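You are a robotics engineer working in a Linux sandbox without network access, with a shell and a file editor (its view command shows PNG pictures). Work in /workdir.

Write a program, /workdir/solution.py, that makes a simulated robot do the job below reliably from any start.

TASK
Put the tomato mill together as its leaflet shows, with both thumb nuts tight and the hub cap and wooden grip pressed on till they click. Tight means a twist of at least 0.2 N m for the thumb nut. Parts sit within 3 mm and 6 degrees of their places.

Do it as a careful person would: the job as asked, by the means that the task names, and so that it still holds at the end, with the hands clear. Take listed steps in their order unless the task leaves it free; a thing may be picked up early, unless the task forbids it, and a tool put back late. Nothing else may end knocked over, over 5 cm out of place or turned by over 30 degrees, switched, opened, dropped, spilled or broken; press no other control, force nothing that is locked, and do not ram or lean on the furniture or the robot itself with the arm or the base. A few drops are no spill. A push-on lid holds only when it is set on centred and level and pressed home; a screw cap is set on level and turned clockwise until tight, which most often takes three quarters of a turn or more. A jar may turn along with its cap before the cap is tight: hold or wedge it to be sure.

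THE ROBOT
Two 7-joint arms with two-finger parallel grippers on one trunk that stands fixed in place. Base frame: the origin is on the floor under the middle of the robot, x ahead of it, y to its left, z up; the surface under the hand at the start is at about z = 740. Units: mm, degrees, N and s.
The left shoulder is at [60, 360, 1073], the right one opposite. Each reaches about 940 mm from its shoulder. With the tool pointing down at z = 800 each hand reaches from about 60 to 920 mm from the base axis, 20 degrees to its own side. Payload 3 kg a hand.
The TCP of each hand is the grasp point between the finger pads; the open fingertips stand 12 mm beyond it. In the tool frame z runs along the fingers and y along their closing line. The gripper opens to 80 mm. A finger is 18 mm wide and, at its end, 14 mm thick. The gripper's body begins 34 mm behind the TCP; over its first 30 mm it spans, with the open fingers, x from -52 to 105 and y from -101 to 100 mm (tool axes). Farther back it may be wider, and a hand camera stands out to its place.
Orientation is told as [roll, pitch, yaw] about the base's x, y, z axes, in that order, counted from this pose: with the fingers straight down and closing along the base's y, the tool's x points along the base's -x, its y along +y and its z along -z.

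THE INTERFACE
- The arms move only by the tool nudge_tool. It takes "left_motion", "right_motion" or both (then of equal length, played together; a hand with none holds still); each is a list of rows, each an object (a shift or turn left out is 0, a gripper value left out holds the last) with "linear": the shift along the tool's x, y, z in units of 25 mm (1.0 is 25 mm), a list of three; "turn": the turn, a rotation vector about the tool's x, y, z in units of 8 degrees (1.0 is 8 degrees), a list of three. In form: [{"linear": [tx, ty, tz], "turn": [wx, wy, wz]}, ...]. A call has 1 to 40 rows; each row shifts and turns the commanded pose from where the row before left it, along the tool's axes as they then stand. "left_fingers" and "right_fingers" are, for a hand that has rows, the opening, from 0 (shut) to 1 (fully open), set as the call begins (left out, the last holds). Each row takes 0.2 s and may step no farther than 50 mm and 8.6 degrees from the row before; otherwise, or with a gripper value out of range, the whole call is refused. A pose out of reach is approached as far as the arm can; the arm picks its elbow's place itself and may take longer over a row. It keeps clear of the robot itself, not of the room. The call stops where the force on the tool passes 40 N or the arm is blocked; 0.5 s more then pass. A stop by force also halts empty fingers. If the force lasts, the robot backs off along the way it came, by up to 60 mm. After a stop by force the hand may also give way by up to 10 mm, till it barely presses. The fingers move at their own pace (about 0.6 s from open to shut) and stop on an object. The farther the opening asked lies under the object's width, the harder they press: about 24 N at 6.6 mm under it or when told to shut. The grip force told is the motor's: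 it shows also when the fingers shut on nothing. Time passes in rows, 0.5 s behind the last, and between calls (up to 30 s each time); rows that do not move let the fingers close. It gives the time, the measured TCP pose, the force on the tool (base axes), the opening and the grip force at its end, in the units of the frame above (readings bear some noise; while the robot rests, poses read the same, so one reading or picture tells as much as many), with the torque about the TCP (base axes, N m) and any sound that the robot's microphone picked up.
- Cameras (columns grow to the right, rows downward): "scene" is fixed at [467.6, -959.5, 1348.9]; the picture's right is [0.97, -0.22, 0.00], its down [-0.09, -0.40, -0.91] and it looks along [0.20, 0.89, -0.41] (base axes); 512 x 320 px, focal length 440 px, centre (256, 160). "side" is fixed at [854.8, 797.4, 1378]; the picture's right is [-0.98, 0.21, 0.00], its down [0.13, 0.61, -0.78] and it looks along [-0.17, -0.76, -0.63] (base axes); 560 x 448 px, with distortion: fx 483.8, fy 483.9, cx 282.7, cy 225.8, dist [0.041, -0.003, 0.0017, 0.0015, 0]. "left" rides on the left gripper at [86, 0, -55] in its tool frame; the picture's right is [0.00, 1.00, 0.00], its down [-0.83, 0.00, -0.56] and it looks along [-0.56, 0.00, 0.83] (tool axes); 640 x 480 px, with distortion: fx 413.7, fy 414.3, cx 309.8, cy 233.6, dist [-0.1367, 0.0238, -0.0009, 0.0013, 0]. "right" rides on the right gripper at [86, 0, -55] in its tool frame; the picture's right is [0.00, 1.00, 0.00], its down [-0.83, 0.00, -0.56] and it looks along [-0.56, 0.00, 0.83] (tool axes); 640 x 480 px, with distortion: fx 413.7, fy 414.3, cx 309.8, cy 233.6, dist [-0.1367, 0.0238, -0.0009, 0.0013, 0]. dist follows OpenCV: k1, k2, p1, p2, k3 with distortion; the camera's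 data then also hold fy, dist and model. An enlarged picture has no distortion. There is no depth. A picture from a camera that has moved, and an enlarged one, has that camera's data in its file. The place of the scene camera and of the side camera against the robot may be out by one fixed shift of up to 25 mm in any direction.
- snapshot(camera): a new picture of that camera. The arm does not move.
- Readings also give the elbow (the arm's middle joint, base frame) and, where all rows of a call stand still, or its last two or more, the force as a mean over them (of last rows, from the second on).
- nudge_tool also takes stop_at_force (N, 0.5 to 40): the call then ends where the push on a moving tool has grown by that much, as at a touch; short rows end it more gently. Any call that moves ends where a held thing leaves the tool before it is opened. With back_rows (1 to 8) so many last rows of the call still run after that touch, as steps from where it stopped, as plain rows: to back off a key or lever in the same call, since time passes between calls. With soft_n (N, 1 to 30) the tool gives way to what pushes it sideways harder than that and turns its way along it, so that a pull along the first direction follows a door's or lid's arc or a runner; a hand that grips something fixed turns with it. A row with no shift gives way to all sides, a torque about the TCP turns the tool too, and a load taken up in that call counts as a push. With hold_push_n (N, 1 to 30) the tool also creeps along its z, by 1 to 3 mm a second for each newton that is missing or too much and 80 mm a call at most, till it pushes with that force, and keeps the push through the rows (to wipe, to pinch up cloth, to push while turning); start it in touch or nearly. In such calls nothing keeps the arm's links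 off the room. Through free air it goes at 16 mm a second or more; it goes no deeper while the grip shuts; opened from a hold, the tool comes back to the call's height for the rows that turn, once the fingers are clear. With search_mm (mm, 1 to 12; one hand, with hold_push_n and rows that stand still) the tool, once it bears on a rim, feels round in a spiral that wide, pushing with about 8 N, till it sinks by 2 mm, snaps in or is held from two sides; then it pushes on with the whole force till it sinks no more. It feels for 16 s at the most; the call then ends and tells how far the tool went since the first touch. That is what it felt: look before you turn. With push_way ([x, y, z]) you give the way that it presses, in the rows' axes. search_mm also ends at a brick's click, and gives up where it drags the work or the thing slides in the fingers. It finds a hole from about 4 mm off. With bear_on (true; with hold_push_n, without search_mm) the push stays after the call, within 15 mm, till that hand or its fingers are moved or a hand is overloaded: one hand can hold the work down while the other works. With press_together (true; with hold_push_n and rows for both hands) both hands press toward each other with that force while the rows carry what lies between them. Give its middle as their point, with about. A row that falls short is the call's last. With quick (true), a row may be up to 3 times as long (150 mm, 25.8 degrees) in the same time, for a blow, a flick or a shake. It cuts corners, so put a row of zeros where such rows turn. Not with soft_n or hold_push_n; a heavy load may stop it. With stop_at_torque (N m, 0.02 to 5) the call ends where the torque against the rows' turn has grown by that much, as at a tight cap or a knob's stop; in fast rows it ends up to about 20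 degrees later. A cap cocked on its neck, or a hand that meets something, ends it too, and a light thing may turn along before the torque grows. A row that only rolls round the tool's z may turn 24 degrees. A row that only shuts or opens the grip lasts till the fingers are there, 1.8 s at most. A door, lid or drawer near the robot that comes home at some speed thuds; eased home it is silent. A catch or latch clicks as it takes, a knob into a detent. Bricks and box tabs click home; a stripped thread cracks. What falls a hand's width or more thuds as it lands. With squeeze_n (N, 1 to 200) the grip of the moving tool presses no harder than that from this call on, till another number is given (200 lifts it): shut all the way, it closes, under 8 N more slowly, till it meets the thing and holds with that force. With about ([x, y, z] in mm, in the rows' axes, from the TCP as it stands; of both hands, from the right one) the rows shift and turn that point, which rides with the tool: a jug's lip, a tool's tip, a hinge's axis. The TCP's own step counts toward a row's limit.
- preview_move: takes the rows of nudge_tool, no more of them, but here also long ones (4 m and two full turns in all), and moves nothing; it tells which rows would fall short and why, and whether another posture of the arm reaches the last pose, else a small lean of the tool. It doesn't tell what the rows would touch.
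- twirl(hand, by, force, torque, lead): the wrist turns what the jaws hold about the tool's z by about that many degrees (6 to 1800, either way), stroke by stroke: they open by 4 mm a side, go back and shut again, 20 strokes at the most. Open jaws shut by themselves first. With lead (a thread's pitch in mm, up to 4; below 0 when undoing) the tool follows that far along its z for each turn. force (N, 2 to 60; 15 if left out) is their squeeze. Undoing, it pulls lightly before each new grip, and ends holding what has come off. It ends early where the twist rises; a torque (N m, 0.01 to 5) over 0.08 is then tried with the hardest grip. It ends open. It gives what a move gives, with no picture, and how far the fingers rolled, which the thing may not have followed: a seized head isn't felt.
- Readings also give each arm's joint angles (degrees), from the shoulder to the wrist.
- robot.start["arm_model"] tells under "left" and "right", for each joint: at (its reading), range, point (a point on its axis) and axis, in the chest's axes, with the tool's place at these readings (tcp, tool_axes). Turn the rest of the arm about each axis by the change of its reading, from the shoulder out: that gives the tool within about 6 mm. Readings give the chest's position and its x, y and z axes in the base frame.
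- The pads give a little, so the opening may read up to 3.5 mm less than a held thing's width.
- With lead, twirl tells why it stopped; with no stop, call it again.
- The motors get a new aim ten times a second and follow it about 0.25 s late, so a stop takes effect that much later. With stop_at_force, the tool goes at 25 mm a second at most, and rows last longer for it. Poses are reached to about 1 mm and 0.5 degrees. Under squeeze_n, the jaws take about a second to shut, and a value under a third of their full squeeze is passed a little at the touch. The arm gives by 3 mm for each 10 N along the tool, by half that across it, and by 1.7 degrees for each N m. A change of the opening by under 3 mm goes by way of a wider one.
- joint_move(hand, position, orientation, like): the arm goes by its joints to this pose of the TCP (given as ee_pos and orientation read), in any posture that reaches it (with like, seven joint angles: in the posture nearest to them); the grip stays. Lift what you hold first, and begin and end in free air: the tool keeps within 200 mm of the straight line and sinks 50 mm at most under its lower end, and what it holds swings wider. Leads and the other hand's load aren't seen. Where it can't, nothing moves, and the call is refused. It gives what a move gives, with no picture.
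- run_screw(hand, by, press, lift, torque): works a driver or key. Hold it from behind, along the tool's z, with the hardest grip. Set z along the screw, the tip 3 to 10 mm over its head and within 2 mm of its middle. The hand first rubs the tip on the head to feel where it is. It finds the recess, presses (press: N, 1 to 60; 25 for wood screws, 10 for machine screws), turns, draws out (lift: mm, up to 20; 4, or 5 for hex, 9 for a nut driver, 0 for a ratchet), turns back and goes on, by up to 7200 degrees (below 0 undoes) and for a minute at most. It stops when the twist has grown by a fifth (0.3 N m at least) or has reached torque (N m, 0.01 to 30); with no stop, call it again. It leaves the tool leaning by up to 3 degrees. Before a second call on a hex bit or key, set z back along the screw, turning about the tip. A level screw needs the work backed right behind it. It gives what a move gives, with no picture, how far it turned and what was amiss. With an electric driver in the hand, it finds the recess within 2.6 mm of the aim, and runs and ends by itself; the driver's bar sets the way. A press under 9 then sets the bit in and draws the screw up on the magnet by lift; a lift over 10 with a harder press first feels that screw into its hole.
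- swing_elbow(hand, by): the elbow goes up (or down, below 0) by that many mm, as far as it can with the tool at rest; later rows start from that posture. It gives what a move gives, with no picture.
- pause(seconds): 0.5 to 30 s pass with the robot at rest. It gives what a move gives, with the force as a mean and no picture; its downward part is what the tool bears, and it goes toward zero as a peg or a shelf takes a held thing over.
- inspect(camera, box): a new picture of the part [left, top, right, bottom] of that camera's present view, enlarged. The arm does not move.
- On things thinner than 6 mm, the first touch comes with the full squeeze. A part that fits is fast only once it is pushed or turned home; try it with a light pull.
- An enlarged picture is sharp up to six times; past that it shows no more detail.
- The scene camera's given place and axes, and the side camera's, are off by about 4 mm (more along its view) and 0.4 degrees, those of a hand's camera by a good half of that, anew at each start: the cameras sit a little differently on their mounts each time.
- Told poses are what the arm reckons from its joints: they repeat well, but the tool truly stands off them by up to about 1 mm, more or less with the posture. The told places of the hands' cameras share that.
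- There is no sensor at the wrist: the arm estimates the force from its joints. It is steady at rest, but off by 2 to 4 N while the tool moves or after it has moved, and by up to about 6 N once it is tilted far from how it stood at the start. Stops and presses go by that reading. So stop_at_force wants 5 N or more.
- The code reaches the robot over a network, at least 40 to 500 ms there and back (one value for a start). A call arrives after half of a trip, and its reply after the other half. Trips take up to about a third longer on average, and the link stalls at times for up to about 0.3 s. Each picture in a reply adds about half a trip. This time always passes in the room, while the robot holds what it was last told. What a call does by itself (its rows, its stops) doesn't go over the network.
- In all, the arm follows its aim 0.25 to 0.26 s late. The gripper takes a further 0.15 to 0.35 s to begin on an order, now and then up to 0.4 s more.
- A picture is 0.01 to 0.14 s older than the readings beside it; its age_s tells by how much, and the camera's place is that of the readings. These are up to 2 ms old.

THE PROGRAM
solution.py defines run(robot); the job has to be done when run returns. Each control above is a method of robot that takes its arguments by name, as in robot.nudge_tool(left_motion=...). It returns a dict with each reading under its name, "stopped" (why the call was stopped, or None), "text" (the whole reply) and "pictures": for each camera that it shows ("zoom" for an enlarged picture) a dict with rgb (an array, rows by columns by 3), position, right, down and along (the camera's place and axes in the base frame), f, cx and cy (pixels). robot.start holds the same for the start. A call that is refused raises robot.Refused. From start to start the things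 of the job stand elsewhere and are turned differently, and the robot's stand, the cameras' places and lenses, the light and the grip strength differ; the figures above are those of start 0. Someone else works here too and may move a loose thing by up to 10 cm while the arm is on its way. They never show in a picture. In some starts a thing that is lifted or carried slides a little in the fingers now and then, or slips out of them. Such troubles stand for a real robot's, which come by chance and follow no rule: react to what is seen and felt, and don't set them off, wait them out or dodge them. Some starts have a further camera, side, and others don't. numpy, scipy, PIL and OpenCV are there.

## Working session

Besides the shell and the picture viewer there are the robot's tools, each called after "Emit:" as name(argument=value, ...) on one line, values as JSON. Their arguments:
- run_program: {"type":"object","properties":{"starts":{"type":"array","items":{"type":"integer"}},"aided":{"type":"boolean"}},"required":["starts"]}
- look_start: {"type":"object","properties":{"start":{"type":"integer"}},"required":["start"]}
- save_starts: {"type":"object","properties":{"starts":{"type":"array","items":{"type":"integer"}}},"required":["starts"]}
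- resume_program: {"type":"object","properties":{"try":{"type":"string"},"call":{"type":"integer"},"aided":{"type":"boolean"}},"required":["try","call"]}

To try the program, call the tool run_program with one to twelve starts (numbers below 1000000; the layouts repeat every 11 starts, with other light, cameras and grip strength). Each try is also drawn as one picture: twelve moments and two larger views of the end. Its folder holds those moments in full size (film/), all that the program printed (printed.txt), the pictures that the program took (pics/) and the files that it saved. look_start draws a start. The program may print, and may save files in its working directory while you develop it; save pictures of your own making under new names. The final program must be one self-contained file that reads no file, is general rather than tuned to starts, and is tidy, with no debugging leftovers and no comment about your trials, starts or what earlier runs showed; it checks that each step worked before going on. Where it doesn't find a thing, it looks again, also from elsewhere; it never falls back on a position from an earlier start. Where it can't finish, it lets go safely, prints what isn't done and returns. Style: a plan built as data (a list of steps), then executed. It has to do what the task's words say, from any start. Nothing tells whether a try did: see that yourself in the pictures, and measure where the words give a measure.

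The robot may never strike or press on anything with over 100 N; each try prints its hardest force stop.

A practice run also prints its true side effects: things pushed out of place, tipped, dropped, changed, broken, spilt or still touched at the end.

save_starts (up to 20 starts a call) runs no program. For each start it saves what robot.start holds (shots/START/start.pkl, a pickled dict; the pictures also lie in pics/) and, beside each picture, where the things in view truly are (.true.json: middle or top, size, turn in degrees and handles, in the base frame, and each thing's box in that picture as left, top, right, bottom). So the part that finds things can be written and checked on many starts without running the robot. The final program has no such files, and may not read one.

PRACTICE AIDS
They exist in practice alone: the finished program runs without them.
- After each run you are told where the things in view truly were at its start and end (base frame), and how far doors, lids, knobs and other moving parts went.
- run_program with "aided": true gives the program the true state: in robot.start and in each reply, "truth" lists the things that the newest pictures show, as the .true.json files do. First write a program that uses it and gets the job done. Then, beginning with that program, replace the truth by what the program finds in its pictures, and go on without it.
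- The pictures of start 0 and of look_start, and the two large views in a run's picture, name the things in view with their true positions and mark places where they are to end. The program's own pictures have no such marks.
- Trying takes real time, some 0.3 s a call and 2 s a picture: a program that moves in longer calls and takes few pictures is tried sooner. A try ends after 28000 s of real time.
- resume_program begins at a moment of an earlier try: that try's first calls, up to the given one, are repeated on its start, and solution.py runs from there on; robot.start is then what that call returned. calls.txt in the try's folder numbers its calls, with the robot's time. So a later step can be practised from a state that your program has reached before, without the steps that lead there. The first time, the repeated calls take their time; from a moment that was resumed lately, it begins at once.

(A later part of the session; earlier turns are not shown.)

```bash
cd /workdir; cat src/g_bench.py src/d_search.py; cat dev/mk.sh; cat /tmp/pd.py
```

```text
# ---------------------------------------------------------------- what is known of the table

AREA = (480, -400), (990, 520)      # the part of the table that the hands may get to
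NOTHING = np.zeros((0, 3))
Sighting = namedtuple("Sighting", "merit score fit")


def patches_within(mask, region, least):
    """The connected patches of the mask that have at least so many cells within the region."""
    patches, count = ndimage.label(mask)
    return mask & (np.bincount(patches[region], minlength=count + 1)[patches] >= least)


class Bench:
    """The parts, the bare table top and whatever else lies on it."""

    def __init__(self):
        self.parts = [Part(kind) for kind in KINDS for _ in range(2 if kind in ("nut", "sleeve") else 1)]
        self.stand = self.parts[0]
        self.stand.fitted = True
        self.mill = pose(turn=(0, 0, -90))      # the stand's last known pose, its x to the robot's right
        self.slide = np.zeros(3)                # how far it is still to be slid
        self.clutter, self.table, self.inland, self.mapped = NOTHING, None, None, False

    def known(self, but=()):
        return [part for part in self.parts if part.pose is not None and part not in but
                and not (part.fitted and self.stand.pose is None)]

    def loose(self, but=()):
        return [part for part in self.known(but) if not part.fitted]

    def missing(self):
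        return [part for part in self.parts if part.pose is None]

    def fitted(self, kind):
        return next(part for part in self.parts if part.fitted and part.kind == kind)

    def bodies(self, but=()):
        return [(part.shape, part.pose) for part in self.known(but)]

    def mill_bodies(self):
        return self.bodies(self.loose())

    def mill_points(self):
        return np.vstack([NOTHING] + [part.points() for part in self.known(self.loose())])

    def relief(self, but=(), extra=NOTHING):
        return Relief(np.vstack([self.clutter, extra] + [part.points() for part in self.known(but)]))

    def foreseen(self, part):
        """The bulk of the mill as it will stand when this part's turn comes."""
        T = nudged(self.mill, self.slide)
        bowl = [] if part.kind in ("cup", "bowl") else [apply(raised(T, 78), SHAPES["bowl"].cloud)]
        return np.vstack([self.stand.points(T)] + bowl)

    def put(self, part, T):
        """Note a part's pose; what is fitted to the stand goes along with it."""
        if part is self.stand:
            yaw = heading(self.mill[:3, 0])
            T = pose((*T[:2, 3], TABLE), (0, 0, yaw + wrap(heading(T[:3, 0]) - yaw, 180)))
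            for other in self.parts[1:]:
                if other.fitted:
                    other.pose = T @ inverse(self.mill) @ other.pose
            self.mill = T
        part.pose = T

    def refit(self, part, views, T=None):
        """Fit a part that lies still, or the mill as a whole, near a pose."""
        T = part.pose if T is None else T
        level = abs(T[2, 2]) > 0.999
        spread = (3, 3, 0.4, *[0.05 if level else 1.5] * 2, 5 if part.period or not level else 0)
        riders = [other for other in self.parts if part.fitted and other.fitted and other is not part]
        bodies = [(part.shape, T)] + [(other.shape, T @ inverse(self.mill) @ other.pose) for other in riders]
        result = fit(bodies, views, spread, self.bodies([part] + riders))
        return result._replace(pose=slid_to(T, result.pose)) if level else result

    def recheck(self, views, near=np.inf):
        """See whether things so near a camera are still where they were; returns those that are gone."""
        gone = []
        for part in self.loose() + [self.stand] * (self.stand.pose is not None):
            if any(view.within(view.project(part.middle()), 25) and flat(part.middle() - view.tool[:3, 3]) < near
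                   for view in views):
                result = self.refit(part, views)
                if result.shown > 0.45 and result.quality < 0.3:
                    gone.append(part)
                elif result.shown > 0.3 and result.good and flat((result.pose - part.pose)[:3, 3]) > 3:
                    self.put(part, result.pose)
        for part in gone:
            part.pose = None
        return gone

    def sightings(self, part, sweeps, rests):
        """Fits of the part, lying in one of these rests, wherever the views suggest it: the likeliest first."""
        large = part.shape.radius > 70
        sweep = sweeps[large]
        cells = Relief.cells(sweep.places())
        doubt = 0.2 * (Relief(self.clutter).widened(10)[cells] > TABLE)
        if self.table is not None:
            doubt[self.table[cells] < 16] = 2
        for other in self.known():
            doubt[sweep.cover(other.points())] = 2
        found = []
        for rest, period in rests:
            for score, T in sweep.guesses(part.shape, rest, period, doubt, 3 if large else 6):
                result = self.refit(part, sweep.views, T)
                vain = sum(flat(place - apply(T, part.shape.middle)) < 15 for place in part.decoys)
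                if result.shown > 0.2:
                    found.append(Sighting(0.6 * result.quality + 0.6 * score - 0.3 * vain, score, result))
        return sorted(found, key=lambda sighting: -sighting.merit)

    def turned_best(self, part, views, T):
        """The best fit at any turn about the vertical; only its faint ears tell how a bowl is turned."""
        angles = range(0, 180, 7) if part.kind == "bowl" else [0]
        return max((self.refit(part, views, nudged(T, turn=angle * Z)) for angle in angles), key=lambda result: result.quality)

    def search(self, sweeps):
        """Note the missing parts that plainly stand upright on the table."""
        for part in self.missing():
            for _, score, result in self.sightings(part, sweeps, part.rest_poses()[:1]):
                if part.pose is None and result.quality > 0.42 and result.shown > 0.3 and score > 0.5:
                    self.put(part, self.turned_best(part, sweeps[0].views, result.pose).pose)

    def read_table(self, views):
        """Map the bare table top, and take what is neither table nor part for something to keep off."""
        sweep = Sweep(views, *AREA, 3)
        plain, odd = np.zeros((2, *sweep.shape))
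        for view, spots, shown in sweep.warps(9):
            unexplained = np.ones(view.free.shape, np.uint8)
            for part in self.known():
                outline = view.project(part.points(), keep=True)
                cv2.fillConvexPoly(unexplained, cv2.convexHull(np.round(outline).astype(np.int32)), 0)
            shown = shown * cv2.remap(cv2.erode(unexplained, None, iterations=5), spots, None, cv2.INTER_NEAREST)
            colours = view.sample(spots)
            level = np.log((colours.mean(-1) + 6) / (view.grey.mean() + 6))
            rough = cv2.morphologyEx(level, cv2.MORPH_GRADIENT, np.ones((3, 3), np.uint8))
            bare = (view.tone(colours, "steel") > 0.4) & (level > -0.7) & (level < 0.45) & (rough < 0.25)
            plain, odd = plain + shown * bare, odd + shown * ~bare
        places = sweep.places()
        points = np.vstack([part.points() for part in self.known()])[:, :2]
        among = Relief.inland(points)[Relief.cells(places)] > 0
        table = patches_within(ndimage.binary_opening(plain > odd, iterations=2), among, 30)
        around = np.array(list(itertools.product(*zip(points.min(0) - (70, 160), points.max(0) + (25, 10)))))
        self.table, self.mapped = Relief.inland(places[table]), not self.missing()
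        self.inland = np.minimum(self.table, Relief.inland(around))
        things = ndimage.binary_opening((odd >= plain) & (odd > 0), np.ones((3, 3)))
        things = ndimage.binary_closing(patches_within(things, self.inland[Relief.cells(places)] > 25, 100), iterations=3)
        heights = np.where(ndimage.binary_erosion(things, iterations=3), 27, 12)       # a rim may be mere shadow
        self.clutter = np.c_[places[things], TABLE + heights[things]]


# ---------------------------------------------------------------- searching the table


class Sweep:
    """The edges and tones of several views, laid out on level planes over a patch of the table."""

    def __init__(self, views, low, high, cell):
        self.views, self.cell, self.low = views, cell, np.array(low, float)
        self.knots = np.ceil((np.array(high) - low) / (8 * cell)).astype(int)
        self.shape = tuple(8 * self.knots)
        self.cache = {}

    def places(self, cells=None):
        """Where these cells lie, or all of them."""
        cells = np.moveaxis(np.indices(self.shape), 0, -1) if cells is None else np.asarray(cells)
        return self.low + (cells + 0.5) * self.cell

    def warps(self, z):
        """For each view, the pixels of the plane's cells and whether it shows them."""
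        if ("warps", z) not in self.cache:
            knots = self.places(8 * np.moveaxis(np.indices(self.knots), 0, -1) + 3.5)
            points = np.dstack([knots, np.full(self.knots, TABLE + z)])
            warps = []
            for view in self.views:
                spots = cv2.resize(view.project(points).astype(np.float32), self.shape[::-1])
                shown = cv2.remap(view.free, spots, None, cv2.INTER_NEAREST)
                shown[:4], shown[-4:], shown[:, :4], shown[:, -4:] = 0, 0, 0, 0
                warps.append((view, spots, cv2.erode(shown, None).astype(np.float32)))
            self.cache["warps", z] = [w for w in warps if w[2].any()]
        return self.cache["warps", z]

    def layer(self, what, z):
        """A tone's match, or a part of the edges' structure tensor, averaged over the views."""
        z = 3 * round(z / 3)
        if (what, z) not in self.cache:
            names = (what,) if what in TONES and what != "wire" else ("straight", "slant", "wire")
            totals, count = np.zeros((len(names), *self.shape), np.float32), 1e-3
            for view, spots, shown in self.warps(z):
                colours = view.sample(spots)
                if len(names) == 1:
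                    totals += shown * view.tone(colours, what)
                else:
                    gx, gy = (cv2.Sobel(np.log(colours + 25), -1, i, 1 - i, scale=1 / 8) for i in (0, 1))
                    xx, xy, yy = dots(gx, gx), dots(gx, gy), dots(gy, gy)
                    grey = np.exp(-(np.log((colours[..., 0] + 6) / (colours[..., 2] + 6) * view.grey[2] / view.grey[0]) / 0.25) ** 2)
                    totals += np.array([xx - yy, 2 * xy, (xx + yy) * grey]) * (shown / (xx + yy + 0.003))
                count = count + shown
            self.cache.update({(name, z): total / count for name, total in zip(names, totals)})
        return self.cache[what, z]

    def add(self, score, what, point, factor):
        """Add to each cell's score what the layer shows at this offset from it."""
        (i, j), (n, m) = np.round(point[:2] / self.cell).astype(int), self.shape
        part = self.layer(what, point[2])[max(i, 0):max(n + min(i, 0), 0), max(j, 0):max(m + min(j, 0), 0)]
        score[max(-i, 0):max(-i, 0) + len(part), max(-j, 0):max(-j, 0) + part.shape[1]] += part * float(factor)

    def cover(self, points):
        """The cells within the points' hull, seen from above."""
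        cells = np.round((points[:, :2] - self.low) / self.cell - 0.5).astype(np.int32)
        return cv2.fillConvexPoly(np.zeros(self.shape, np.uint8), cv2.convexHull(cells[:, ::-1].copy()), 1) > 0

    def guesses(self, shape, rest, period, doubt, count):
        """The likeliest poses of a shape that lies as in rest, turned by up to period; doubt lowers a cell's score."""
        rest = nudged(rest, -apply(rest, shape.middle) * (1, 1, 0))
        eye = apply(inverse(rest), (0.1, 0.2, 1e4))
        points, ways = shape.outline(eye)
        keep = ~shape.hides(points, eye) & (np.abs(ways @ rest[2, :3]) < 0.8) & (points @ rest[2, :3] < 60)
        keep = np.flatnonzero(keep)[::keep.sum() // 60 + 1]
        points, ways = apply(rest, points[keep]), np.angle((ways[keep] @ rest[:3, :3].T) @ (1, 1j, 0))
        skin = np.flatnonzero(shape.skin @ rest[2, :3] < 60)
        skin = skin[::len(skin) // 25 + 1]
        best, angles = np.full(self.shape, -1, np.float32), np.zeros(self.shape)
        step = np.degrees(2 * self.cell / np.linalg.norm(points[:, :2], axis=1).max())
        for angle in np.linspace(0, period, int(period / step) + 1, endpoint=False):
            T = pose((0, 0, -TABLE), (0, 0, angle))
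            score = np.zeros(self.shape, np.float32)
            for point, twice in zip(apply(T, points), 2 * (ways + np.radians(angle))):
                self.add(score, "straight", point, -np.cos(twice) / len(points))
                self.add(score, "slant", point, -np.sin(twice) / len(points))
            for point, tone in zip(apply(T @ rest, shape.skin[skin]), shape.tones[skin]):
                self.add(score, tone, point, 0.5 / len(skin))
            angles[score > best] = angle
            best = np.maximum(best, score)
        best -= doubt
        tops = np.argwhere((best == ndimage.maximum_filter(best, int(14 / self.cell))) & (best > 0.25))
        tops = tops[np.argsort(-best[tuple(tops.T)])[:count]]
        return [(float(best[i, j]), pose((*self.places((i, j)), 0), (0, 0, angles[i, j])) @ rest) for i, j in tops]


def table_grey(view):
    """The table's colour in a view of it."""
    points = np.array([(x, y, TABLE) for x in range(560, 900, 12) for y in range(-300, 420, 12)])
    spots = view.project(points)
    return np.median(view.sample(spots[view.within(spots)]), 0)
export OMP_NUM_THREADS=1 OPENBLAS_NUM_THREADS=1
cd /workdir; opt=$1; shift
echo "$@" | tr ' ' '\n' | xargs -P2 -I{} sh -c "timeout 500 python3 dev/mock.py {} v $opt > mk/{}.txt 2>&1"
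for i in "$@"; do echo "== $i: moves $(grep -c set_down mk/$i.txt): $(grep -B1 set_down mk/$i.txt | grep pick | sed "s/.*\['\(.*\)', '\(.\).*'\].*/\1-\2/" | tr '\n' ' ')"; grep -v '^ *[0-9]' mk/$i.txt | uniq | cut -c1-150 | grep -v "put together\|slipped out" | head -12; done
exec(open('/workdir/dev/vt.py').read())
f,kind=sys.argv[1:3]; b=loadbench(f'/workdir/mk/{f}.pkl')
class R: start=pickle.load(open('/workdir/shots/0/start.pkl','rb'))
hands=[Hand(R,n,dict(R.start)) for n in('left','right')]
for h in hands: h.aim=h.home
cv2.imwrite('/workdir/v/a.png',topview(b))
for part in [p for p in b.loose() if p.kind==kind]:
  print(part.middle().round(),tilt_of(part.pose))
  for mov in ([],b.loose([part])):
    t=time.time(); room=Room(b,part,mov); hs=sorted((h for x in hands for h in room.holds(x,part.pose)),key=lambda h:h.cost+toll(h.others))
    print('clearing',bool(mov),len(hs),'%.1fs'%(time.time()-t))
    for rank in range(len(part.rests)):
        ok=[h for h in hs if release(part,h.grasp,rank)]; pl=Places(b,room,hands[0],NOTHING,False)
        print('  rank',rank,len(ok))
        for h in ok[:4]:
            t=time.time(); w=release(part,h.grasp,rank); s=pl.best(h,rank)
            print('     ',h.hand.name,round(h.cost),'w',h.grasp.width,'lean',round(180-tilt_of(h.tool)),[o.kind for o in h.others],'rel',round(w.cost),round(180-tilt_of(w.tool)),'opts',len(pl.options(h,w)),'spot',np.round(s.cost),'%.1fs'%(time.time()-t))
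```

```bash
cd /workdir; ls dev; cat dev/build.sh; cat dev/mock*.py | head -330
```

```text
base0.py
base1.py
build.sh
cache_0.pkl
cache_1.pkl
cache_10.pkl
cache_2.pkl
cache_3.pkl
cache_4.pkl
cache_5.pkl
cache_6.pkl
cache_7.pkl
cache_8.pkl
cache_9.pkl
ed.py
fing.py
lg.py
mk.sh
mock.py
mont.py
p1.py
q.py
rt.py
t1.py
tools.py
tr.py
v1.py
v10.py
v11.py
v12.py
v13.py
v14.py
v15.py
v16.py
v17.py
v18.py
v2.py
v3.py
v4.py
v5.py
v6.py
v7.py
v8.py
v9.py
vt.py
wrap.py
x1.py
cd /workdir; cat src/[a-z]_*.py > solution.py
if [ "$1" != final ]; then
echo "_TRACED='carry_out survey pick set_down drag bring_on watch line_up lower= confirm let_go screw_on press_on lift= true_up askew= twist= push seek_on_table seek_on_guide take_lookout= gap='.split()" >> solution.py
cat dev/wrap.py >> solution.py; [ -n "$1" ] && echo "$1" >> solution.py; fi
python3 -c "import ast;ast.parse(open('solution.py').read())"
# kinematic mock: vision replaced by truth; checks planner + job logic, counts time, flags collisions
exec(open('/workdir/dev/vt.py').read())
import traceback
SEED=int(sys.argv[1]); S=SEED%11; OPT=sys.argv[2:]
rng=np.random.default_rng(SEED)
start=pickle.load(open(f'/workdir/shots/{S}/start.pkl','rb'))
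WORLD=[[k,T.copy(),False] for k,T in truths(S)]
cache=f'/workdir/dev/cache_{S}.pkl'
if not os.path.exists(cache):
    vs=sviews(S); b=Bench(); b.search([Sweep(vs,*AREA,c) for c in(1.5,3)]); b.read_table(vs); pickle.dump((b.inland,b.clutter,b.table),open(cache,'wb'))
INLAND,CLUTTER,TBL=pickle.load(open(cache,'rb'))
def topple(P,T):
    sh=P.shape; com={'spindle':(0,0,35),'crank':(21.9,0,6.7),'sieve':(0,0,2.5),'cup':(0,0,19.5),'bowl':(0,0,26.7)}.get(P.kind,sh.middle); p=sh.lines[:,0]-com
    h=lambda u:-(p@u).min(); u=T[2,:3].copy(); ways=np.random.default_rng(1).normal(size=(60,3)); ways=unit(ways)
    for it in range(300):
        c=unit(u+.02*ways); hs=-(p@c.T).min(0)
        if hs.min()>h(u)-.002: break
        u=c[hs.argmin()]
    rests=list(P.rests)+[-r for r in P.rests]*P.flips
    if P.period==0: rests=[r[2]*Z+flat(r)*unit(u*(1,1,0)+1e-9*X) for r in rests]
    if P.period==120: rests=[apply(pose(turn=a*Z),r) for r in rests for a in (0,120,240)]
    u=max(rests,key=lambda r:r@u); pts=P.points(T); foot=pts[pts[:,2].argmin()]
    low=P.shape.bottom(T); T=pose(foot)@tipped(T[:3,:3]@u,Z,180)@pose(-foot)@T
    return P.resting(T,low)
if 'fall' in OPT:
    for w in WORLD:
        P=Part(w[0])
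        if len(P.rests)>1 and w[0] in OPT:
            R,_=P.rest_poses()[rng.integers(1,len(P.rests))]
            rel=Relief(np.vstack([CLUTTER]+[apply(x[1],SHAPES[x[0]].cloud) for x in WORLD if x is not w]))
            for tr in range(900):
                U=pose((*(w[1][:2,3]*.3+.7*np.array([690,60])+rng.normal(0,60+tr/10,2)),0),(0,0,rng.uniform(0,360)))@R; q=P.points(U)
                if rel.gap(q*(1,1,0)+TABLE*Z,4)>-1 and q[:,0].min()>545 and q[:,0].max()<900: break
            w[1]=U; print('   ** fallen',w[0],U[:3,3].round(),round(tilt_of(U)))
class Refused(Exception): pass
class Robot:
    Refused=Refused
    def __init__(s):
        s.start=start; s.t=0; s.calls=0; s.pics=0; s.T={}; s.w={}; s.held={}; s.heard=''
        for h in ('left','right'):
            s.T[h]=Hand(s,h,start).tool; s.w[h]=79.9; s.held[h]=None
    def reply(s,**k):
        s.calls+=1; s.t+=0.8
        r={'stopped':None,'text':'','time_s':s.t}
        for h in s.T:
            r[h+'_ee_pos']=np.round(s.T[h][:3,3],1).tolist(); r[h+'_orientation']=np.round(Rotation.from_matrix((s.T[h]@inverse(DOWN))[:3,:3]).as_euler('xyz',degrees=True),1).tolist(); r[h+'_width']=s.w[h]; r[h+'_force']=[0,0,0]; r[h+'_torque']=[0,0,0]
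        r.update(k); return r
    def walk(s,h,rows):
        T=s.T[h]
        for r in rows:
            T=T@pose(25*np.array(r.get('linear',(0,0,0))),8*np.array(r.get('turn',(0,0,0)))); yield T
    def support(s,w):
        k,T,_=w; st=next(x for x in WORLD if x[0]=='stand')[1]
        for step in PLAN[1:]:
            if step.kind==k and isinstance(step,Fitting):
                g=next(x for x in WORLD if x[0]==step.guide)
                seat=g[1]@pose(step.at); base=T if T[2,2]>0 else Part(k).turned_over(T)
                if (g[2] or step.guide=='stand') and flat((seat-base)[:3,3])<4: return seat[2,3]+(7 if k=='nut' and not any(x[0]=='nut' and x[2] and x[1][2,3]<seat[2,3]+6 and flat((x[1]-seat)[:3,3])<4 for x in WORLD) else 0),True
        return TABLE,False
    def preview_move(s,**k):
        h=[x for x in k if x.endswith('_motion')][0][:-7]; H=Hand(s,h,start)
        return s.reply(text='would fall short' if any(np.isinf(H.strain(T)) for T in s.walk(h,k[h+'_motion'])) else 'ok')
    def nudge_tool(s,**k):
        stopped=None; extra={}; n=0
        for h in ('left','right'):
            rows=k.get(h+'_motion')
            if rows is None: continue
            assert 1<=len(rows)<=40
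            for r in rows:
                if np.linalg.norm(r['linear'])*25>50 or np.linalg.norm(r['turn'])*8>8.6: raise Refused('row too long %s'%r)
            if h+'_fingers' in k:
                want=80*k[h+'_fingers']; assert 0<=want<=80
                if s.held[h] and want>s.w[h]:
                    w=s.held[h][0]; s.held[h]=None; z,seat=s.support(w); P=Part(w[0])
                    if not seat:
                        w[1]=topple(P,w[1])
                    drop=P.shape.bottom(w[1])-z
                    if drop>2 and w[0]!='spring': print('   !! dropped',w[0],round(drop,1))
                    w[1]=P.resting(w[1],z); w[2]=seat
                    if seat and w[0]=='crank': w[1]=w[1]@pose((0,0,.6),(0,3,0))
                if want==0 and not s.held[h] and s.T[h][2,3]<TABLE+208:
                    best=min(WORLD,key=lambda w:np.linalg.norm(apply(w[1],SHAPES[w[0]].cloud)-s.T[h][:3,3],axis=1).min()+(8 if w[0]=='stand' else 0)-(4 if SHAPES[w[0]].radius<30 else 0))
                    s.held[h]=(best,inverse(s.T[h])@best[1]); s.w[h]=min({g.width for g in Part(best[0]).grasps}|{4.3},key=lambda x:abs(min(x+SPARE,80)-s.w[h])+.01*(x==4.3)) if best[0]!='stand' else 4.3
                elif not s.held[h]: s.w[h]=want
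            H=Hand(s,h,start); prev=s.T[h]; m=0
            for i,T in enumerate(s.walk(h,rows)):
                m+=max(0.2,np.linalg.norm((T-prev)[:3,3])/25 if 'stop_at_force' in k else 0); prev=T
                if s.held[h]:
                    w,g=s.held[h]; z,seat=s.support([w[0],T@g,0]); low=SHAPES[w[0]].bottom(T@g)
                    if low<z-(1.0 if 'stop_at_force' in k else 0.8) and w[0]!='stand':
                        if 'stop_at_force' in k:
                            T=raised(T,z-low); stopped='touch'
                            if w[0] in('cap','grip') and seat: extra['heard']='snap'
                        else: print('   !! rams',w[0],round(z-low,1))
                    w[1]=T@g
                    if 'slip' in OPT and w[0]!='stand' and not seat and 'stop_at_force' not in k and len(rows)>4 and rng.random()<0.008:
                        P=Part(w[0]); R,_=P.rest_poses()[rng.integers(len(P.rests))]
                        for tr in range(200):
                            U=pose((*(w[1][:2,3]+rng.normal(0,20+tr/3,2)),0),(0,0,rng.uniform(0,360)))@R
                            if Relief(np.vstack([apply(x[1],SHAPES[x[0]].cloud) for x in WORLD if x is not w])).gap(P.points(U)*(1,1,0)+TABLE*Z,4)>-1: break
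                        w[1]=U; s.held[h]=None; s.w[h]=0; stopped='the held thing left the tool'; print('   ** slip',w[0],U[:3,3].round(),U[2,2].round())
                elif 'stop_at_force' in k and T[2,3]<770.2 and flat((T-next(x for x in WORLD if x[0]=='stand')[1])[:3,3])<50:
                    T=raised(T,770.2-T[2,3]); stopped='touch'
                if s.w[h]==0 and not s.held[h]:
                    for w in WORLD:
                        while not w[2] and w[0]!='stand' and abs((T-s.T[h])[2,3])<.5 and SHAPES[w[0]].depth(apply(inverse(w[1])@T,finger_points(0))).max()>0: w[1]=nudged(w[1],.5*unit((T-s.T[h])[:3,3]*(1,1,0)))
                s.T[h]=T
                if np.isinf(H.strain(T)): print('   !! strain',h,T[:3,3].round(),round(yaw_of(T)),round(180-tilt_of(T)))
                s.collide(h)
                if stopped: break
            n=max(n,m)
        s.t+=n
        if 'stop_at_torque' in k: stopped='the torque grew'
        return s.reply(stopped=stopped,**extra)
    def collide(s,h):
        pts=apply(s.T[h],hand_points(s.w[h])); held=s.held[h][0] if s.held[h] else None
        o='left' if h=='right' else 'right'
        if np.linalg.norm((s.T[h]-s.T[o])[:3,3])<500 and cKDTree(apply(s.T[o],hand_points(s.w[o]))).query(pts[::3],distance_upper_bound=30)[0].min()<25: print('   !! hands close',h)
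        if pts[:,2].min()<TABLE: print('   !! hand in table',h)
        pts=pts[pts[:,2]<TABLE+200]
        for w in WORLD:
            if w is held or not len(pts): continue
            d=SHAPES[w[0]].depth(apply(inverse(w[1]),pts)).max()
            if d>0.7: print('   !! hand',h,'hits',w[0],round(d,1),s.T[h][:3,3].round())
            if held and flat((w[1]-held[1])[:3,3])<200:
                d=SHAPES[w[0]].depth(apply(inverse(w[1])@held[1],SHAPES[held[0]].cloud)).max()
                if d>(3.5 if w[2] or w[0]=='stand' else 1) and not w[2]&(held[0]=='stand'): print('   !! held',held[0],'hits',w[0],round(d,1),s.T[h][:3,3].round())
    def pic(s,name,camera):
        s.pics+=1; return s.reply(pictures={name:dict(start['pictures'][camera])})
    def snapshot(s,camera): return s.pic(camera,camera)
    def inspect(s,camera,box):
        assert 0<=box[0]<box[2]<=640 and 0<=box[1]<box[3]<=480,box
        return s.pic('zoom',camera)
    def pause(s,seconds): s.t+=seconds; return s.reply()
    def twirl(s,hand,by,force,torque,lead=0):
        w=min([x for x in WORLD if x[0]=='nut'],key=lambda x:flat((x[1]-s.T[hand])[:3,3])); d=min(by/360*1.25,w[1][2,3]-902); w[1]=raised(w[1],-d); s.T[hand]=raised(s.T[hand],-d); s.t+=60*d/6; s.w[hand]=41
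        return s.reply(stopped='tight: the twist reached' if d<by/360*1.25-.01 else None,**{'fingers rolled':d/1.25*360,'strokes':3})
def fit(bodies,views,spread,others=(),spans=(5,2,1),axes=None,near=None):
    shape,T=bodies[0]; k=next(k for k in SHAPES if SHAPES[k] is shape); P=Part(k); best=(1e9,None)
    for w in WORLD:
        if w[0]==k:
            for U in [w[1]]+[P.turned_over(w[1])]*P.flips:
                if P.period: U=min([U@pose(turn=(0,0,a)) for a in range(0,360,P.period)],key=lambda V:np.linalg.norm((V-T)[:3,:3]))
                else: U=nudged(T,(U-T)[:3,3],turn_of(tipped(T[:3,2],U[:3,2],180)))
                e=np.abs(P.points(U)-P.points(T)).max()
                if e<best[0]: best=e,U
    if best[0]>3+spans[0]*1.5: return Fit(T,0.1,0.1,0.8)
    return Fit(nudged(best[1],rng.normal(0,.1,3)),0.8-0.01*best[0],0.8,0.8)
def search(b,views):
    for part in b.missing():
        for w in WORLD:
            if w[0]==part.kind and not any(q.kind==w[0] and flat(q.middle()-apply(w[1],q.shape.middle))<8 for q in b.known()):
                if w[1][2,2]<-.99 and part.flips: w[1]=part.turned_over(w[1])
                b.put(part,w[1].copy()); break
Bench.search=search
def read_table(b,views): b.inland,b.clutter,b.table,b.mapped=INLAND,CLUTTER,TBL,True
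def sightings(b,part,sweeps,rests):
    out=[]
    for w in WORLD:
        if w[0]==part.kind and not w[2] and not any(q.kind==w[0] and flat(q.middle()-apply(w[1],q.shape.middle))<8 for q in b.known()):
            if w[1][2,2]<-.99 and part.flips: w[1]=part.turned_over(w[1])
            out.append(Sighting(.9,.9,Fit(w[1].copy(),.8,.8,.8)))
    return out
Bench.sightings=sightings
Bench.read_table=read_table
def find_mount(views): return CAMERA,1
robot=Robot()
def trace(name):
    f=getattr(Job,name)
    def g(self,*a,**k):
        t,c=robot.t,time.process_time()
        try: return f(self,*a,**k)
        finally:
            d=[x.kind if hasattr(x,'kind') else x.name for x in a if hasattr(x,'kind') or hasattr(x,'name')]
            hand=a[0] if a and isinstance(a[0],Hand) else a[1].hand if name=='pick' else self.left; d+=[hand.name]
            print('%6.0f %-10s %s  %.0fs cpu %.1f  tool %s yaw %.0f lean %.0f'%(t,name,d,robot.t-t,time.process_time()-c,hand.aim[:3,3].round(),hand.yaw(hand.aim),180-tilt_of(hand.aim)))
    setattr(Job,name,g)
for n in (['pick','set_down','push','drag','bring_on','carry_out','survey'] if 'v' in OPT else []): trace(n)
if 'move' in OPT:
    _pick=Job.pick; COUNT=[0]; WHEN=set(rng.choice(16,3,replace=False))
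    def pick(self,part,hold):
        if COUNT[0] in WHEN:
            w=min([w for w in WORLD if w[0]==part.kind],key=lambda w:flat((w[1]-part.pose)[:3,3]))
            rel=Relief(np.vstack([CLUTTER]+[apply(x[1],SHAPES[x[0]].cloud) for x in WORLD if x is not w]))
            for _ in range(300):
                U=nudged(w[1],rng.uniform(25,100)*towards(rng.uniform(0,360))); p=part.points(U)
                if rel.gap(p*(1,1,0)+TABLE*Z,8)>-1 and p[:,0].min()>550 and p[:,0].max()<940 and p[:,1].max()<440:
                    print('   ** moved',w[0],w[1][:2,3].round(),U[:2,3].round()); w[1]=U; break
        COUNT[0]+=1
        return _pick(self,part,hold)
    Job.pick=pick
_pushes=pushes; NP=[0]; PICS=[]
def pushes(bench,hands,part,*a):
    dumpbench(bench,f'/workdir/mk/{SEED}_{NP[0]}.pkl')
    NP[0]+=1; r=_pushes(bench,hands,part,*a); print('   ** pushes for',part.kind,[(round(p.cost),p.hand.name[0],p.shift[:2].round().tolist(),[o.kind for o in p.others]) for p in r[:2]])
    PICS.append(topview(bench,[(apply(r[0].tool,finger_points(0)),(255,0,255)),(part.points()+r[0].shift,(0,255,0))] if r else [],.7))
    cv2.imwrite(f'/workdir/mk/{SEED}.png',np.vstack([np.hstack((PICS+[PICS[0]*0])[i:i+2]) for i in range(0,len(PICS),2)]))
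    if NP[0]>7: print('GIVE UP'); sys.exit()
    return r
if "d" in OPT: exec(open("/tmp/dbg.py").read())
run(robot)
print('START',S,'time %.0f calls %d pics %d cpu %.0f'%(robot.t,robot.calls,robot.pics,time.process_time()),'fitted',sum(w[2] for w in WORLD))
```

```bash
cd /workdir; export OMP_NUM_THREADS=1 OPENBLAS_NUM_THREADS=1; cat mk/201.txt | cut -c1-170 | head -40; python3 /tmp/pd.py 201_0 sieve
```

```text
     2 survey     ['stand', 'left']  14s cpu 0.1  tool [ 460.  340. 1103.] yaw 0 lean 0
    16 pick       ['bridge', 'left']  17s cpu 0.1  tool [704. 102. 768.] yaw -91 lean 0
    32 set_down   ['left', 'left']  10s cpu 0.2  tool [591.  -9. 800.] yaw -91 lean 0
    43 drag       ['left']  25s cpu 0.3  tool [720. 130. 955.] yaw 84 lean 0
     0 carry_out  ['stand', 'left']  68s cpu 8.2  tool [720. 130. 955.] yaw 84 lean 0
    68 pick       ['cup', 'left']  16s cpu 0.2  tool [622. 281. 804.] yaw -74 lean 0
    68 bring_on   ['cup', 'left']  27s cpu 0.5  tool [727. 114. 808.] yaw -73 lean 0
    68 carry_out  ['cup', 'left']  30s cpu 0.6  tool [727. 114. 853.] yaw -73 lean 0
    98 pick       ['bowl', 'left']  15s cpu 0.1  tool [827. 337. 800.] yaw -77 lean 24
    98 bring_on   ['bowl', 'left']  43s cpu 0.6  tool [708. 109. 864.] yaw -73 lean 24
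    98 carry_out  ['bowl', 'left']  48s cpu 0.6  tool [701. 107. 907.] yaw -73 lean 24
   ** pushes for sieve [(138, 'r', [-4.0, 20.0], []), (330, 'r', [13.0, -15.0], ['spindle'])]
   157 push       ['sieve', 'left']  25s cpu 0.2  tool [ 460.  340. 1103.] yaw 0 lean 0
   146 bring_on   ['sieve', 'left']  36s cpu 25.2  tool [ 460.  340. 1103.] yaw 0 lean 0
sieve: the sieve can't be seen where it was slid to
   189 survey     ['sieve', 'left']  20s cpu 0.2  tool [ 460.  340. 1103.] yaw 0 lean 0
   ** pushes for sieve [(138, 'r', [-4.0, 20.0], []), (334, 'r', [13.0, -15.0], ['spindle'])]
   219 push       ['sieve', 'left']  22s cpu 0.2  tool [ 460.  340. 1103.] yaw 0 lean 0
   208 bring_on   ['sieve', 'left']  32s cpu 22.2  tool [ 460.  340. 1103.] yaw 0 lean 0
sieve: the sieve can't be seen where it was slid to
   247 survey     ['sieve', 'left']  20s cpu 0.2  tool [ 460.  340. 1103.] yaw 0 lean 0
   ** pushes for sieve [(138, 'r', [-4.0, 20.0], []), (334, 'r', [13.0, -15.0], ['spindle'])]
   277 push       ['sieve', 'left']  22s cpu 0.2  tool [ 460.  340. 1103.] yaw 0 lean 0
   267 bring_on   ['sieve', 'left']  32s cpu 21.6  tool [ 460.  340. 1103.] yaw 0 lean 0
sieve: the sieve can't be seen where it was slid to
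   306 survey     ['sieve', 'left']  20s cpu 0.2  tool [ 460.  340. 1103.] yaw 0 lean 0
   ** pushes for sieve [(139, 'r', [-4.0, 20.0], []), (331, 'r', [13.0, -15.0], ['spindle'])]
   336 push       ['sieve', 'left']  22s cpu 0.2  tool [ 460.  340. 1103.] yaw 0 lean 0
   326 bring_on   ['sieve', 'left']  32s cpu 22.6  tool [ 460.  340. 1103.] yaw 0 lean 0
sieve: the sieve can't be seen where it was slid to
   364 survey     ['sieve', 'left']  20s cpu 0.2  tool [ 460.  340. 1103.] yaw 0 lean 0
   ** pushes for sieve [(139, 'r', [-4.0, 20.0], []), (331, 'r', [13.0, -15.0], ['spindle'])]
   395 push       ['sieve', 'left']  22s cpu 0.2  tool [ 460.  340. 1103.] yaw 0 lean 0
   384 bring_on   ['sieve', 'left']  32s cpu 23.2  tool [ 460.  340. 1103.] yaw 0 lean 0
sieve: the sieve can't be seen where it was slid to
   423 survey     ['sieve', 'left']  20s cpu 0.2  tool [ 460.  340. 1103.] yaw 0 lean 0
   ** pushes for sieve [(138, 'r', [-4.0, 20.0], []), (334, 'r', [13.0, -15.0], ['spindle'])]
   453 push       ['sieve', 'left']  22s cpu 0.2  tool [ 460.  340. 1103.] yaw 0 lean 0
   443 bring_on   ['sieve', 'left']  32s cpu 24.7  tool [ 460.  340. 1103.] yaw 0 lean 0
sieve: the sieve can't be seen where it was slid to
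[876. -67. 750.] 0.0
clearing False 4 0.1s
  rank 0 4
      right 74 w 11 lean 26 [] rel 0 26 opts 5600 spot inf 1.4s
      right 75 w 11 lean 26 [] rel 0 26 opts 5600 spot inf 1.4s
      right 83 w 11 lean 26 [] rel 0 26 opts 5600 spot inf 1.7s
      right 95 w 11 lean 26 [] rel 0 26 opts 5600 spot inf 1.8s
  rank 1 0
clearing True 18 0.3s
  rank 0 18
      right 74 w 11 lean 26 [] rel 0 26 opts 11041 spot inf 1.8s
      right 75 w 11 lean 26 [] rel 0 26 opts 11041 spot inf 1.9s
      right 83 w 11 lean 26 [] rel 0 26 opts 11041 spot inf 2.2s
      right 95 w 11 lean 26 [] rel 0 26 opts 11041 spot inf 2.0s
  rank 1 0
```

```bash
cd /workdir; export OMP_NUM_THREADS=1 OPENBLAS_NUM_THREADS=1; diff /tmp/src_023/h_planning.py src/h_planning.py | head -220
```

```text
8,9c8,10
< Spot = namedtuple("Spot", "cost tool settled others room")
< Push = namedtuple("Push", "cost hand tool shift others room")
---
> Release = namedtuple("Release", "cost tool settled tumbles")
> Spot = namedtuple("Spot", "cost release others room")
> Push = namedtuple("Push", "cost hand tool shift others room frees")
11c12
< NOWHERE = Spot(np.inf, None, None, set(), NOTHING)
---
> NOWHERE = Spot(np.inf, None, set(), NOTHING)
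18c19
<         body = np.vstack([body, hand.held.points(hand.grasp)])
---
>         body = np.vstack([body, hand.held.points(hand.carried)])
68c69
<     """What stands round a part, now or later on.
---
>     """What stands round a part, now or later on. The movable parts may be cleared away first."""
70,73c71
<     With clearing, loose parts count as things that may be moved first.
<     """
< 
<     def __init__(self, bench, part, clearing=False, later=False):
---
>     def __init__(self, bench, part, movable=(), later=False):
76,77c74,75
<         self.loose = {other: Relief(other.points()) for other in bench.loose([part]) if clearing}
<         self.fixed = bench.relief([part, *self.loose], extra) if clearing else self.relief
---
>         self.loose = {other: Relief(other.points()) for other in movable}
>         self.fixed = bench.relief([part, *movable], extra) if movable else self.relief
79c77
<     def hindrance(self, hand, tool, opening=None):
---
>     def hindrance(self, hand, tool, opening):
81d78
<         opening = self.part.width + SPARE if opening is None else opening
96,97c93,94
<                 if tool[2, 2] < -0.69 and abs(tool[2, 1]) < 0.14 + abs(grasp.pose[2, 1]) and (grasp.fits or not fitting):
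<                     cost, others = self.hindrance(hand, tool)
---
>                 if tool[2, 2] < -0.69 and abs(tool[2, 1]) < 0.56 and (grasp.fits or not fitting):
>                     cost, others = self.hindrance(hand, tool, grasp.opening)
100c97
<                         found.append(Hold(cost, hand, grasp.pose, U, tool, others))
---
>                         found.append(Hold(cost, hand, grasp, U, tool, others))
110,111c107,108
< def set_downs(part, grasp, rank):
<     """Tool poses over the origin that stand a part, held so, on the table in its rest of that rank.
---
> def release(part, grasp, rank):
>     """How to let a part go over the origin so that it comes to lie in its rest of that rank; None if there is no way.
113c110
<     Each comes with the pose that the part then settles in. It may be let go leaning a little.
---
>     Where the hand can't stand it down squarely, the part is let go leaning, or from a little above the table.
115,120c112,119
<     up = grasp[:3, :3] @ part.rests[rank]
<     if part.period == 0 and abs(part.rests[rank][2]) < 0.5:
<         up = unit(-Z + grasp[2, 2] * grasp[:3, 2] + 1e-6 * X)
<     elif part.flips:
<         up = up * -np.sign(up[2])
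<     for lean in (0, 6, 11, 16):
---
>     carried, rest = inverse(grasp.pose), part.rests[rank]
>     up, axis = carried[:3, :3] @ rest, carried[:3, 2]
>     if part.period == 0:
>         up = rest[2] * axis + flat(rest) * unit(axis[2] * axis - Z + 1e-6 * X)
>     if part.flips:
>         up = up * -np.sign(up[2] + 1e-9)
>     options = []
>     for lean in (0, 6, 11, *range(STEADY, grasp.leeway + 1, 8)):
122,126c121,132
<         tool = raised(tool, TABLE - part.shape.bottom(tool @ grasp))
<         if apply(tool, hand_points(part.width + SPARE))[:, 2].min() > TABLE + 1 and tool[2, 2] < -0.35:
<             settled = tipped(tool[:3, :3] @ up, Z, 180)
<             return [(tool, part.resting(nudged(tool @ grasp, turn=turn_of(settled))))]
<     return []
---
>         points = part.points(tool @ carried)
>         foot = points[points[:, 2] < points[:, 2].min() + 1].mean(0)
>         tool = nudged(tool, (-foot[0], -foot[1], TABLE - part.shape.bottom(tool @ carried)))
>         drop = max(TABLE + 1 - apply(tool, finger_points(round(grasp.opening)))[:, 2].min(),
>                    TABLE + 4 - apply(tool, PALM.cloud)[:, 2].min(), 0)
>         if tool[2, 2] < -0.35 and drop <= 20 * (grasp.leeway > STEADY):
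>             fall = pose(TABLE * Z) @ tipped(tool[:3, :3] @ up, Z, 180) @ pose(-TABLE * Z)
>             settled = part.resting(fall @ tool @ carried)
>             centring = pose(-apply(settled, part.shape.middle) * (1, 1, 0))
>             options.append(Release(2 * lean + 3 * drop, centring @ raised(tool, drop), centring @ settled,
>                                    lean > STEADY or drop > 0))
>     return min(options, key=lambda option: option.cost, default=None)
134c140
<         self.later, tall = Room(bench, self.part, bool(room.loose), later=True), self.part.shape.high[2]
---
>         self.later, tall = Room(bench, self.part, list(room.loose), later=True), self.part.shape.high[2]
145,146c151,152
<     def options(self, hold, rank):
<         """Set-downs on which the part finds room, the likeliest first: cost, tool and part poses, parts in the way."""
---
>     def options(self, hold, way):
>         """Where the part, let go in this way, finds room, the likeliest first: cost, move and the parts in the way."""
148,160c154,165
<         for tool, settled in set_downs(self.part, inverse(hold.grasp), rank):
<             for angle in range(0, 360, 20):
<                 turn = pose(turn=(0, 0, angle + yaw_of(hold.tool) - yaw_of(tool)))
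<                 footprint = self.part.points(turn @ settled)[::len(self.part.shape.cloud) // 80 + 1, :2]
<                 cells = Relief.cells(self.spots[:, None] + footprint)
<                 space, inland = self.space[cells].min(1), self.inland[cells].min(1)
<                 met = np.array([self.room.loose[other].widened(14)[cells].max(1) > TABLE for other in loose], bool)
<                 met = met.reshape(len(loose), len(self.spots))
<                 costs = (0.12 * np.linalg.norm(self.spots - hold.tool[:2, 3], axis=1) + 0.15 * abs(wrap(angle))
<                          + 2.5 * np.maximum(32 - space, 0) + 0.8 * np.maximum(60 - inland, 0) + self.remote)
<                 options += [(costs[i], pose((*self.spots[i], 0)) @ turn, tool, settled,
<                              hold.others | {other for other, hit in zip(loose, met[:, i]) if hit})
<                             for i in np.flatnonzero((space > 4) & (inland > 18))]
---
>         for angle in range(0, 360, 20):
>             turn = pose(turn=(0, 0, angle + yaw_of(hold.tool) - yaw_of(way.tool)))
>             footprint = few(self.part.points(turn @ way.settled), 80)[:, :2]
>             cells = Relief.cells(self.spots[:, None] + footprint)
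>             space, inland = self.space[cells].min(1), self.inland[cells].min(1)
>             met = np.array([self.room.loose[other].widened(14)[cells].max(1) > TABLE for other in loose], bool)
>             met = met.reshape(len(loose), len(self.spots))
>             costs = (way.cost + 0.12 * np.linalg.norm(self.spots - hold.tool[:2, 3], axis=1) + 0.15 * abs(wrap(angle))
>                      + 2.5 * np.maximum(32 - space, 0) + 0.8 * np.maximum(60 - inland, 0) + self.remote)
>             options += [(costs[i], pose((*self.spots[i], 0)) @ turn,
>                          hold.others | {other for other, hit in zip(loose, met[:, i]) if hit})
>                         for i in np.flatnonzero((space > 4) & (inland > 18))]
162a168,173
>     def next_holds(self, T, rank):
>         """The easiest hold, if there is one, by which the part is got on from the pose T in its rest of that rank."""
>         holds = self.later.holds(self.left, T, fitting=rank == 0)
>         return list(itertools.islice((hold for hold in holds if rank == 0 or any(
>             release(self.part, hold.grasp, better) for better in range(rank))), 1))
> 
165,166c176,177
<         hand, best, tried = hold.hand, NOWHERE, 0
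<         for cost, move, tool, settled, others in self.options(hold, rank):
---
>         hand, way, best, tried = hold.hand, release(self.part, hold.grasp, rank), NOWHERE, 0
>         for cost, move, others in self.options(hold, way) if way else []:
169,170c180,181
<             tool, settled = move @ tool, move @ settled
<             more, crowd = self.room.hindrance(hand, tool)
---
>             tool, settled = move @ way.tool, move @ way.settled
>             more, crowd = self.room.hindrance(hand, tool, hold.grasp.opening)
174c185
<                 again = self.later.holds(self.left, settled, fitting=rank == 0)[:1]
---
>                 again = self.next_holds(settled, rank)
178,180c189,191
<                     poses = [(hand, hold.tool), (hand, tool)] + [(self.left, next_hold.tool) for next_hold in again]
<                     room = [arm_room(arm, T, self.part.width + SPARE) for arm, T in poses]
<                     spot = Spot(cost, tool, settled, others, np.vstack(room + [self.part.points(settled)]))
---
>                     room = [arm_room(h.hand, h.tool, h.grasp.opening) for h in [hold, hold._replace(tool=tool)] + again]
>                     spot = Spot(cost, way._replace(tool=tool, settled=settled), others,
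>                                 np.vstack(room + [self.part.points(settled)]))
187c198,199
<     middle, outward = part.middle() * (1, 1, 0), unit((part.middle() - hand.shoulder) * (1, 1, 0))
---
>     middle = apply(part.pose, part.shape.skin.mean(0)) * (1, 1, 0)
>     outward = unit((middle - hand.shoulder) * (1, 1, 0))
197c209
< def pushes(bench, hands, part):
---
> def pushes(bench, hands, part, movable):
199c211
<     room, itself, found = Room(bench, part, clearing=True), Relief(part.points()), []
---
>     room, itself, found = Room(bench, part, movable), Relief(part.points()), []
214,215c226,228
<             cost += min((hold.cost + toll(hold.others | others) for taker in hands
<                          for hold in room.holds(taker, nudged(part.pose, far * way))), default=2000 + toll(others))
---
>             after = [hold.cost + toll(hold.others | others) for taker in hands
>                      for hold in room.holds(taker, nudged(part.pose, far * way))]
>             cost += min(after, default=2000 + toll(others))
218c231
<                               np.vstack([space + share * far * way for share in (0, 0.5, 1)])))
---
>                               np.vstack([space + share * far * way for share in (0, 0.5, 1)]), bool(after)))
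```

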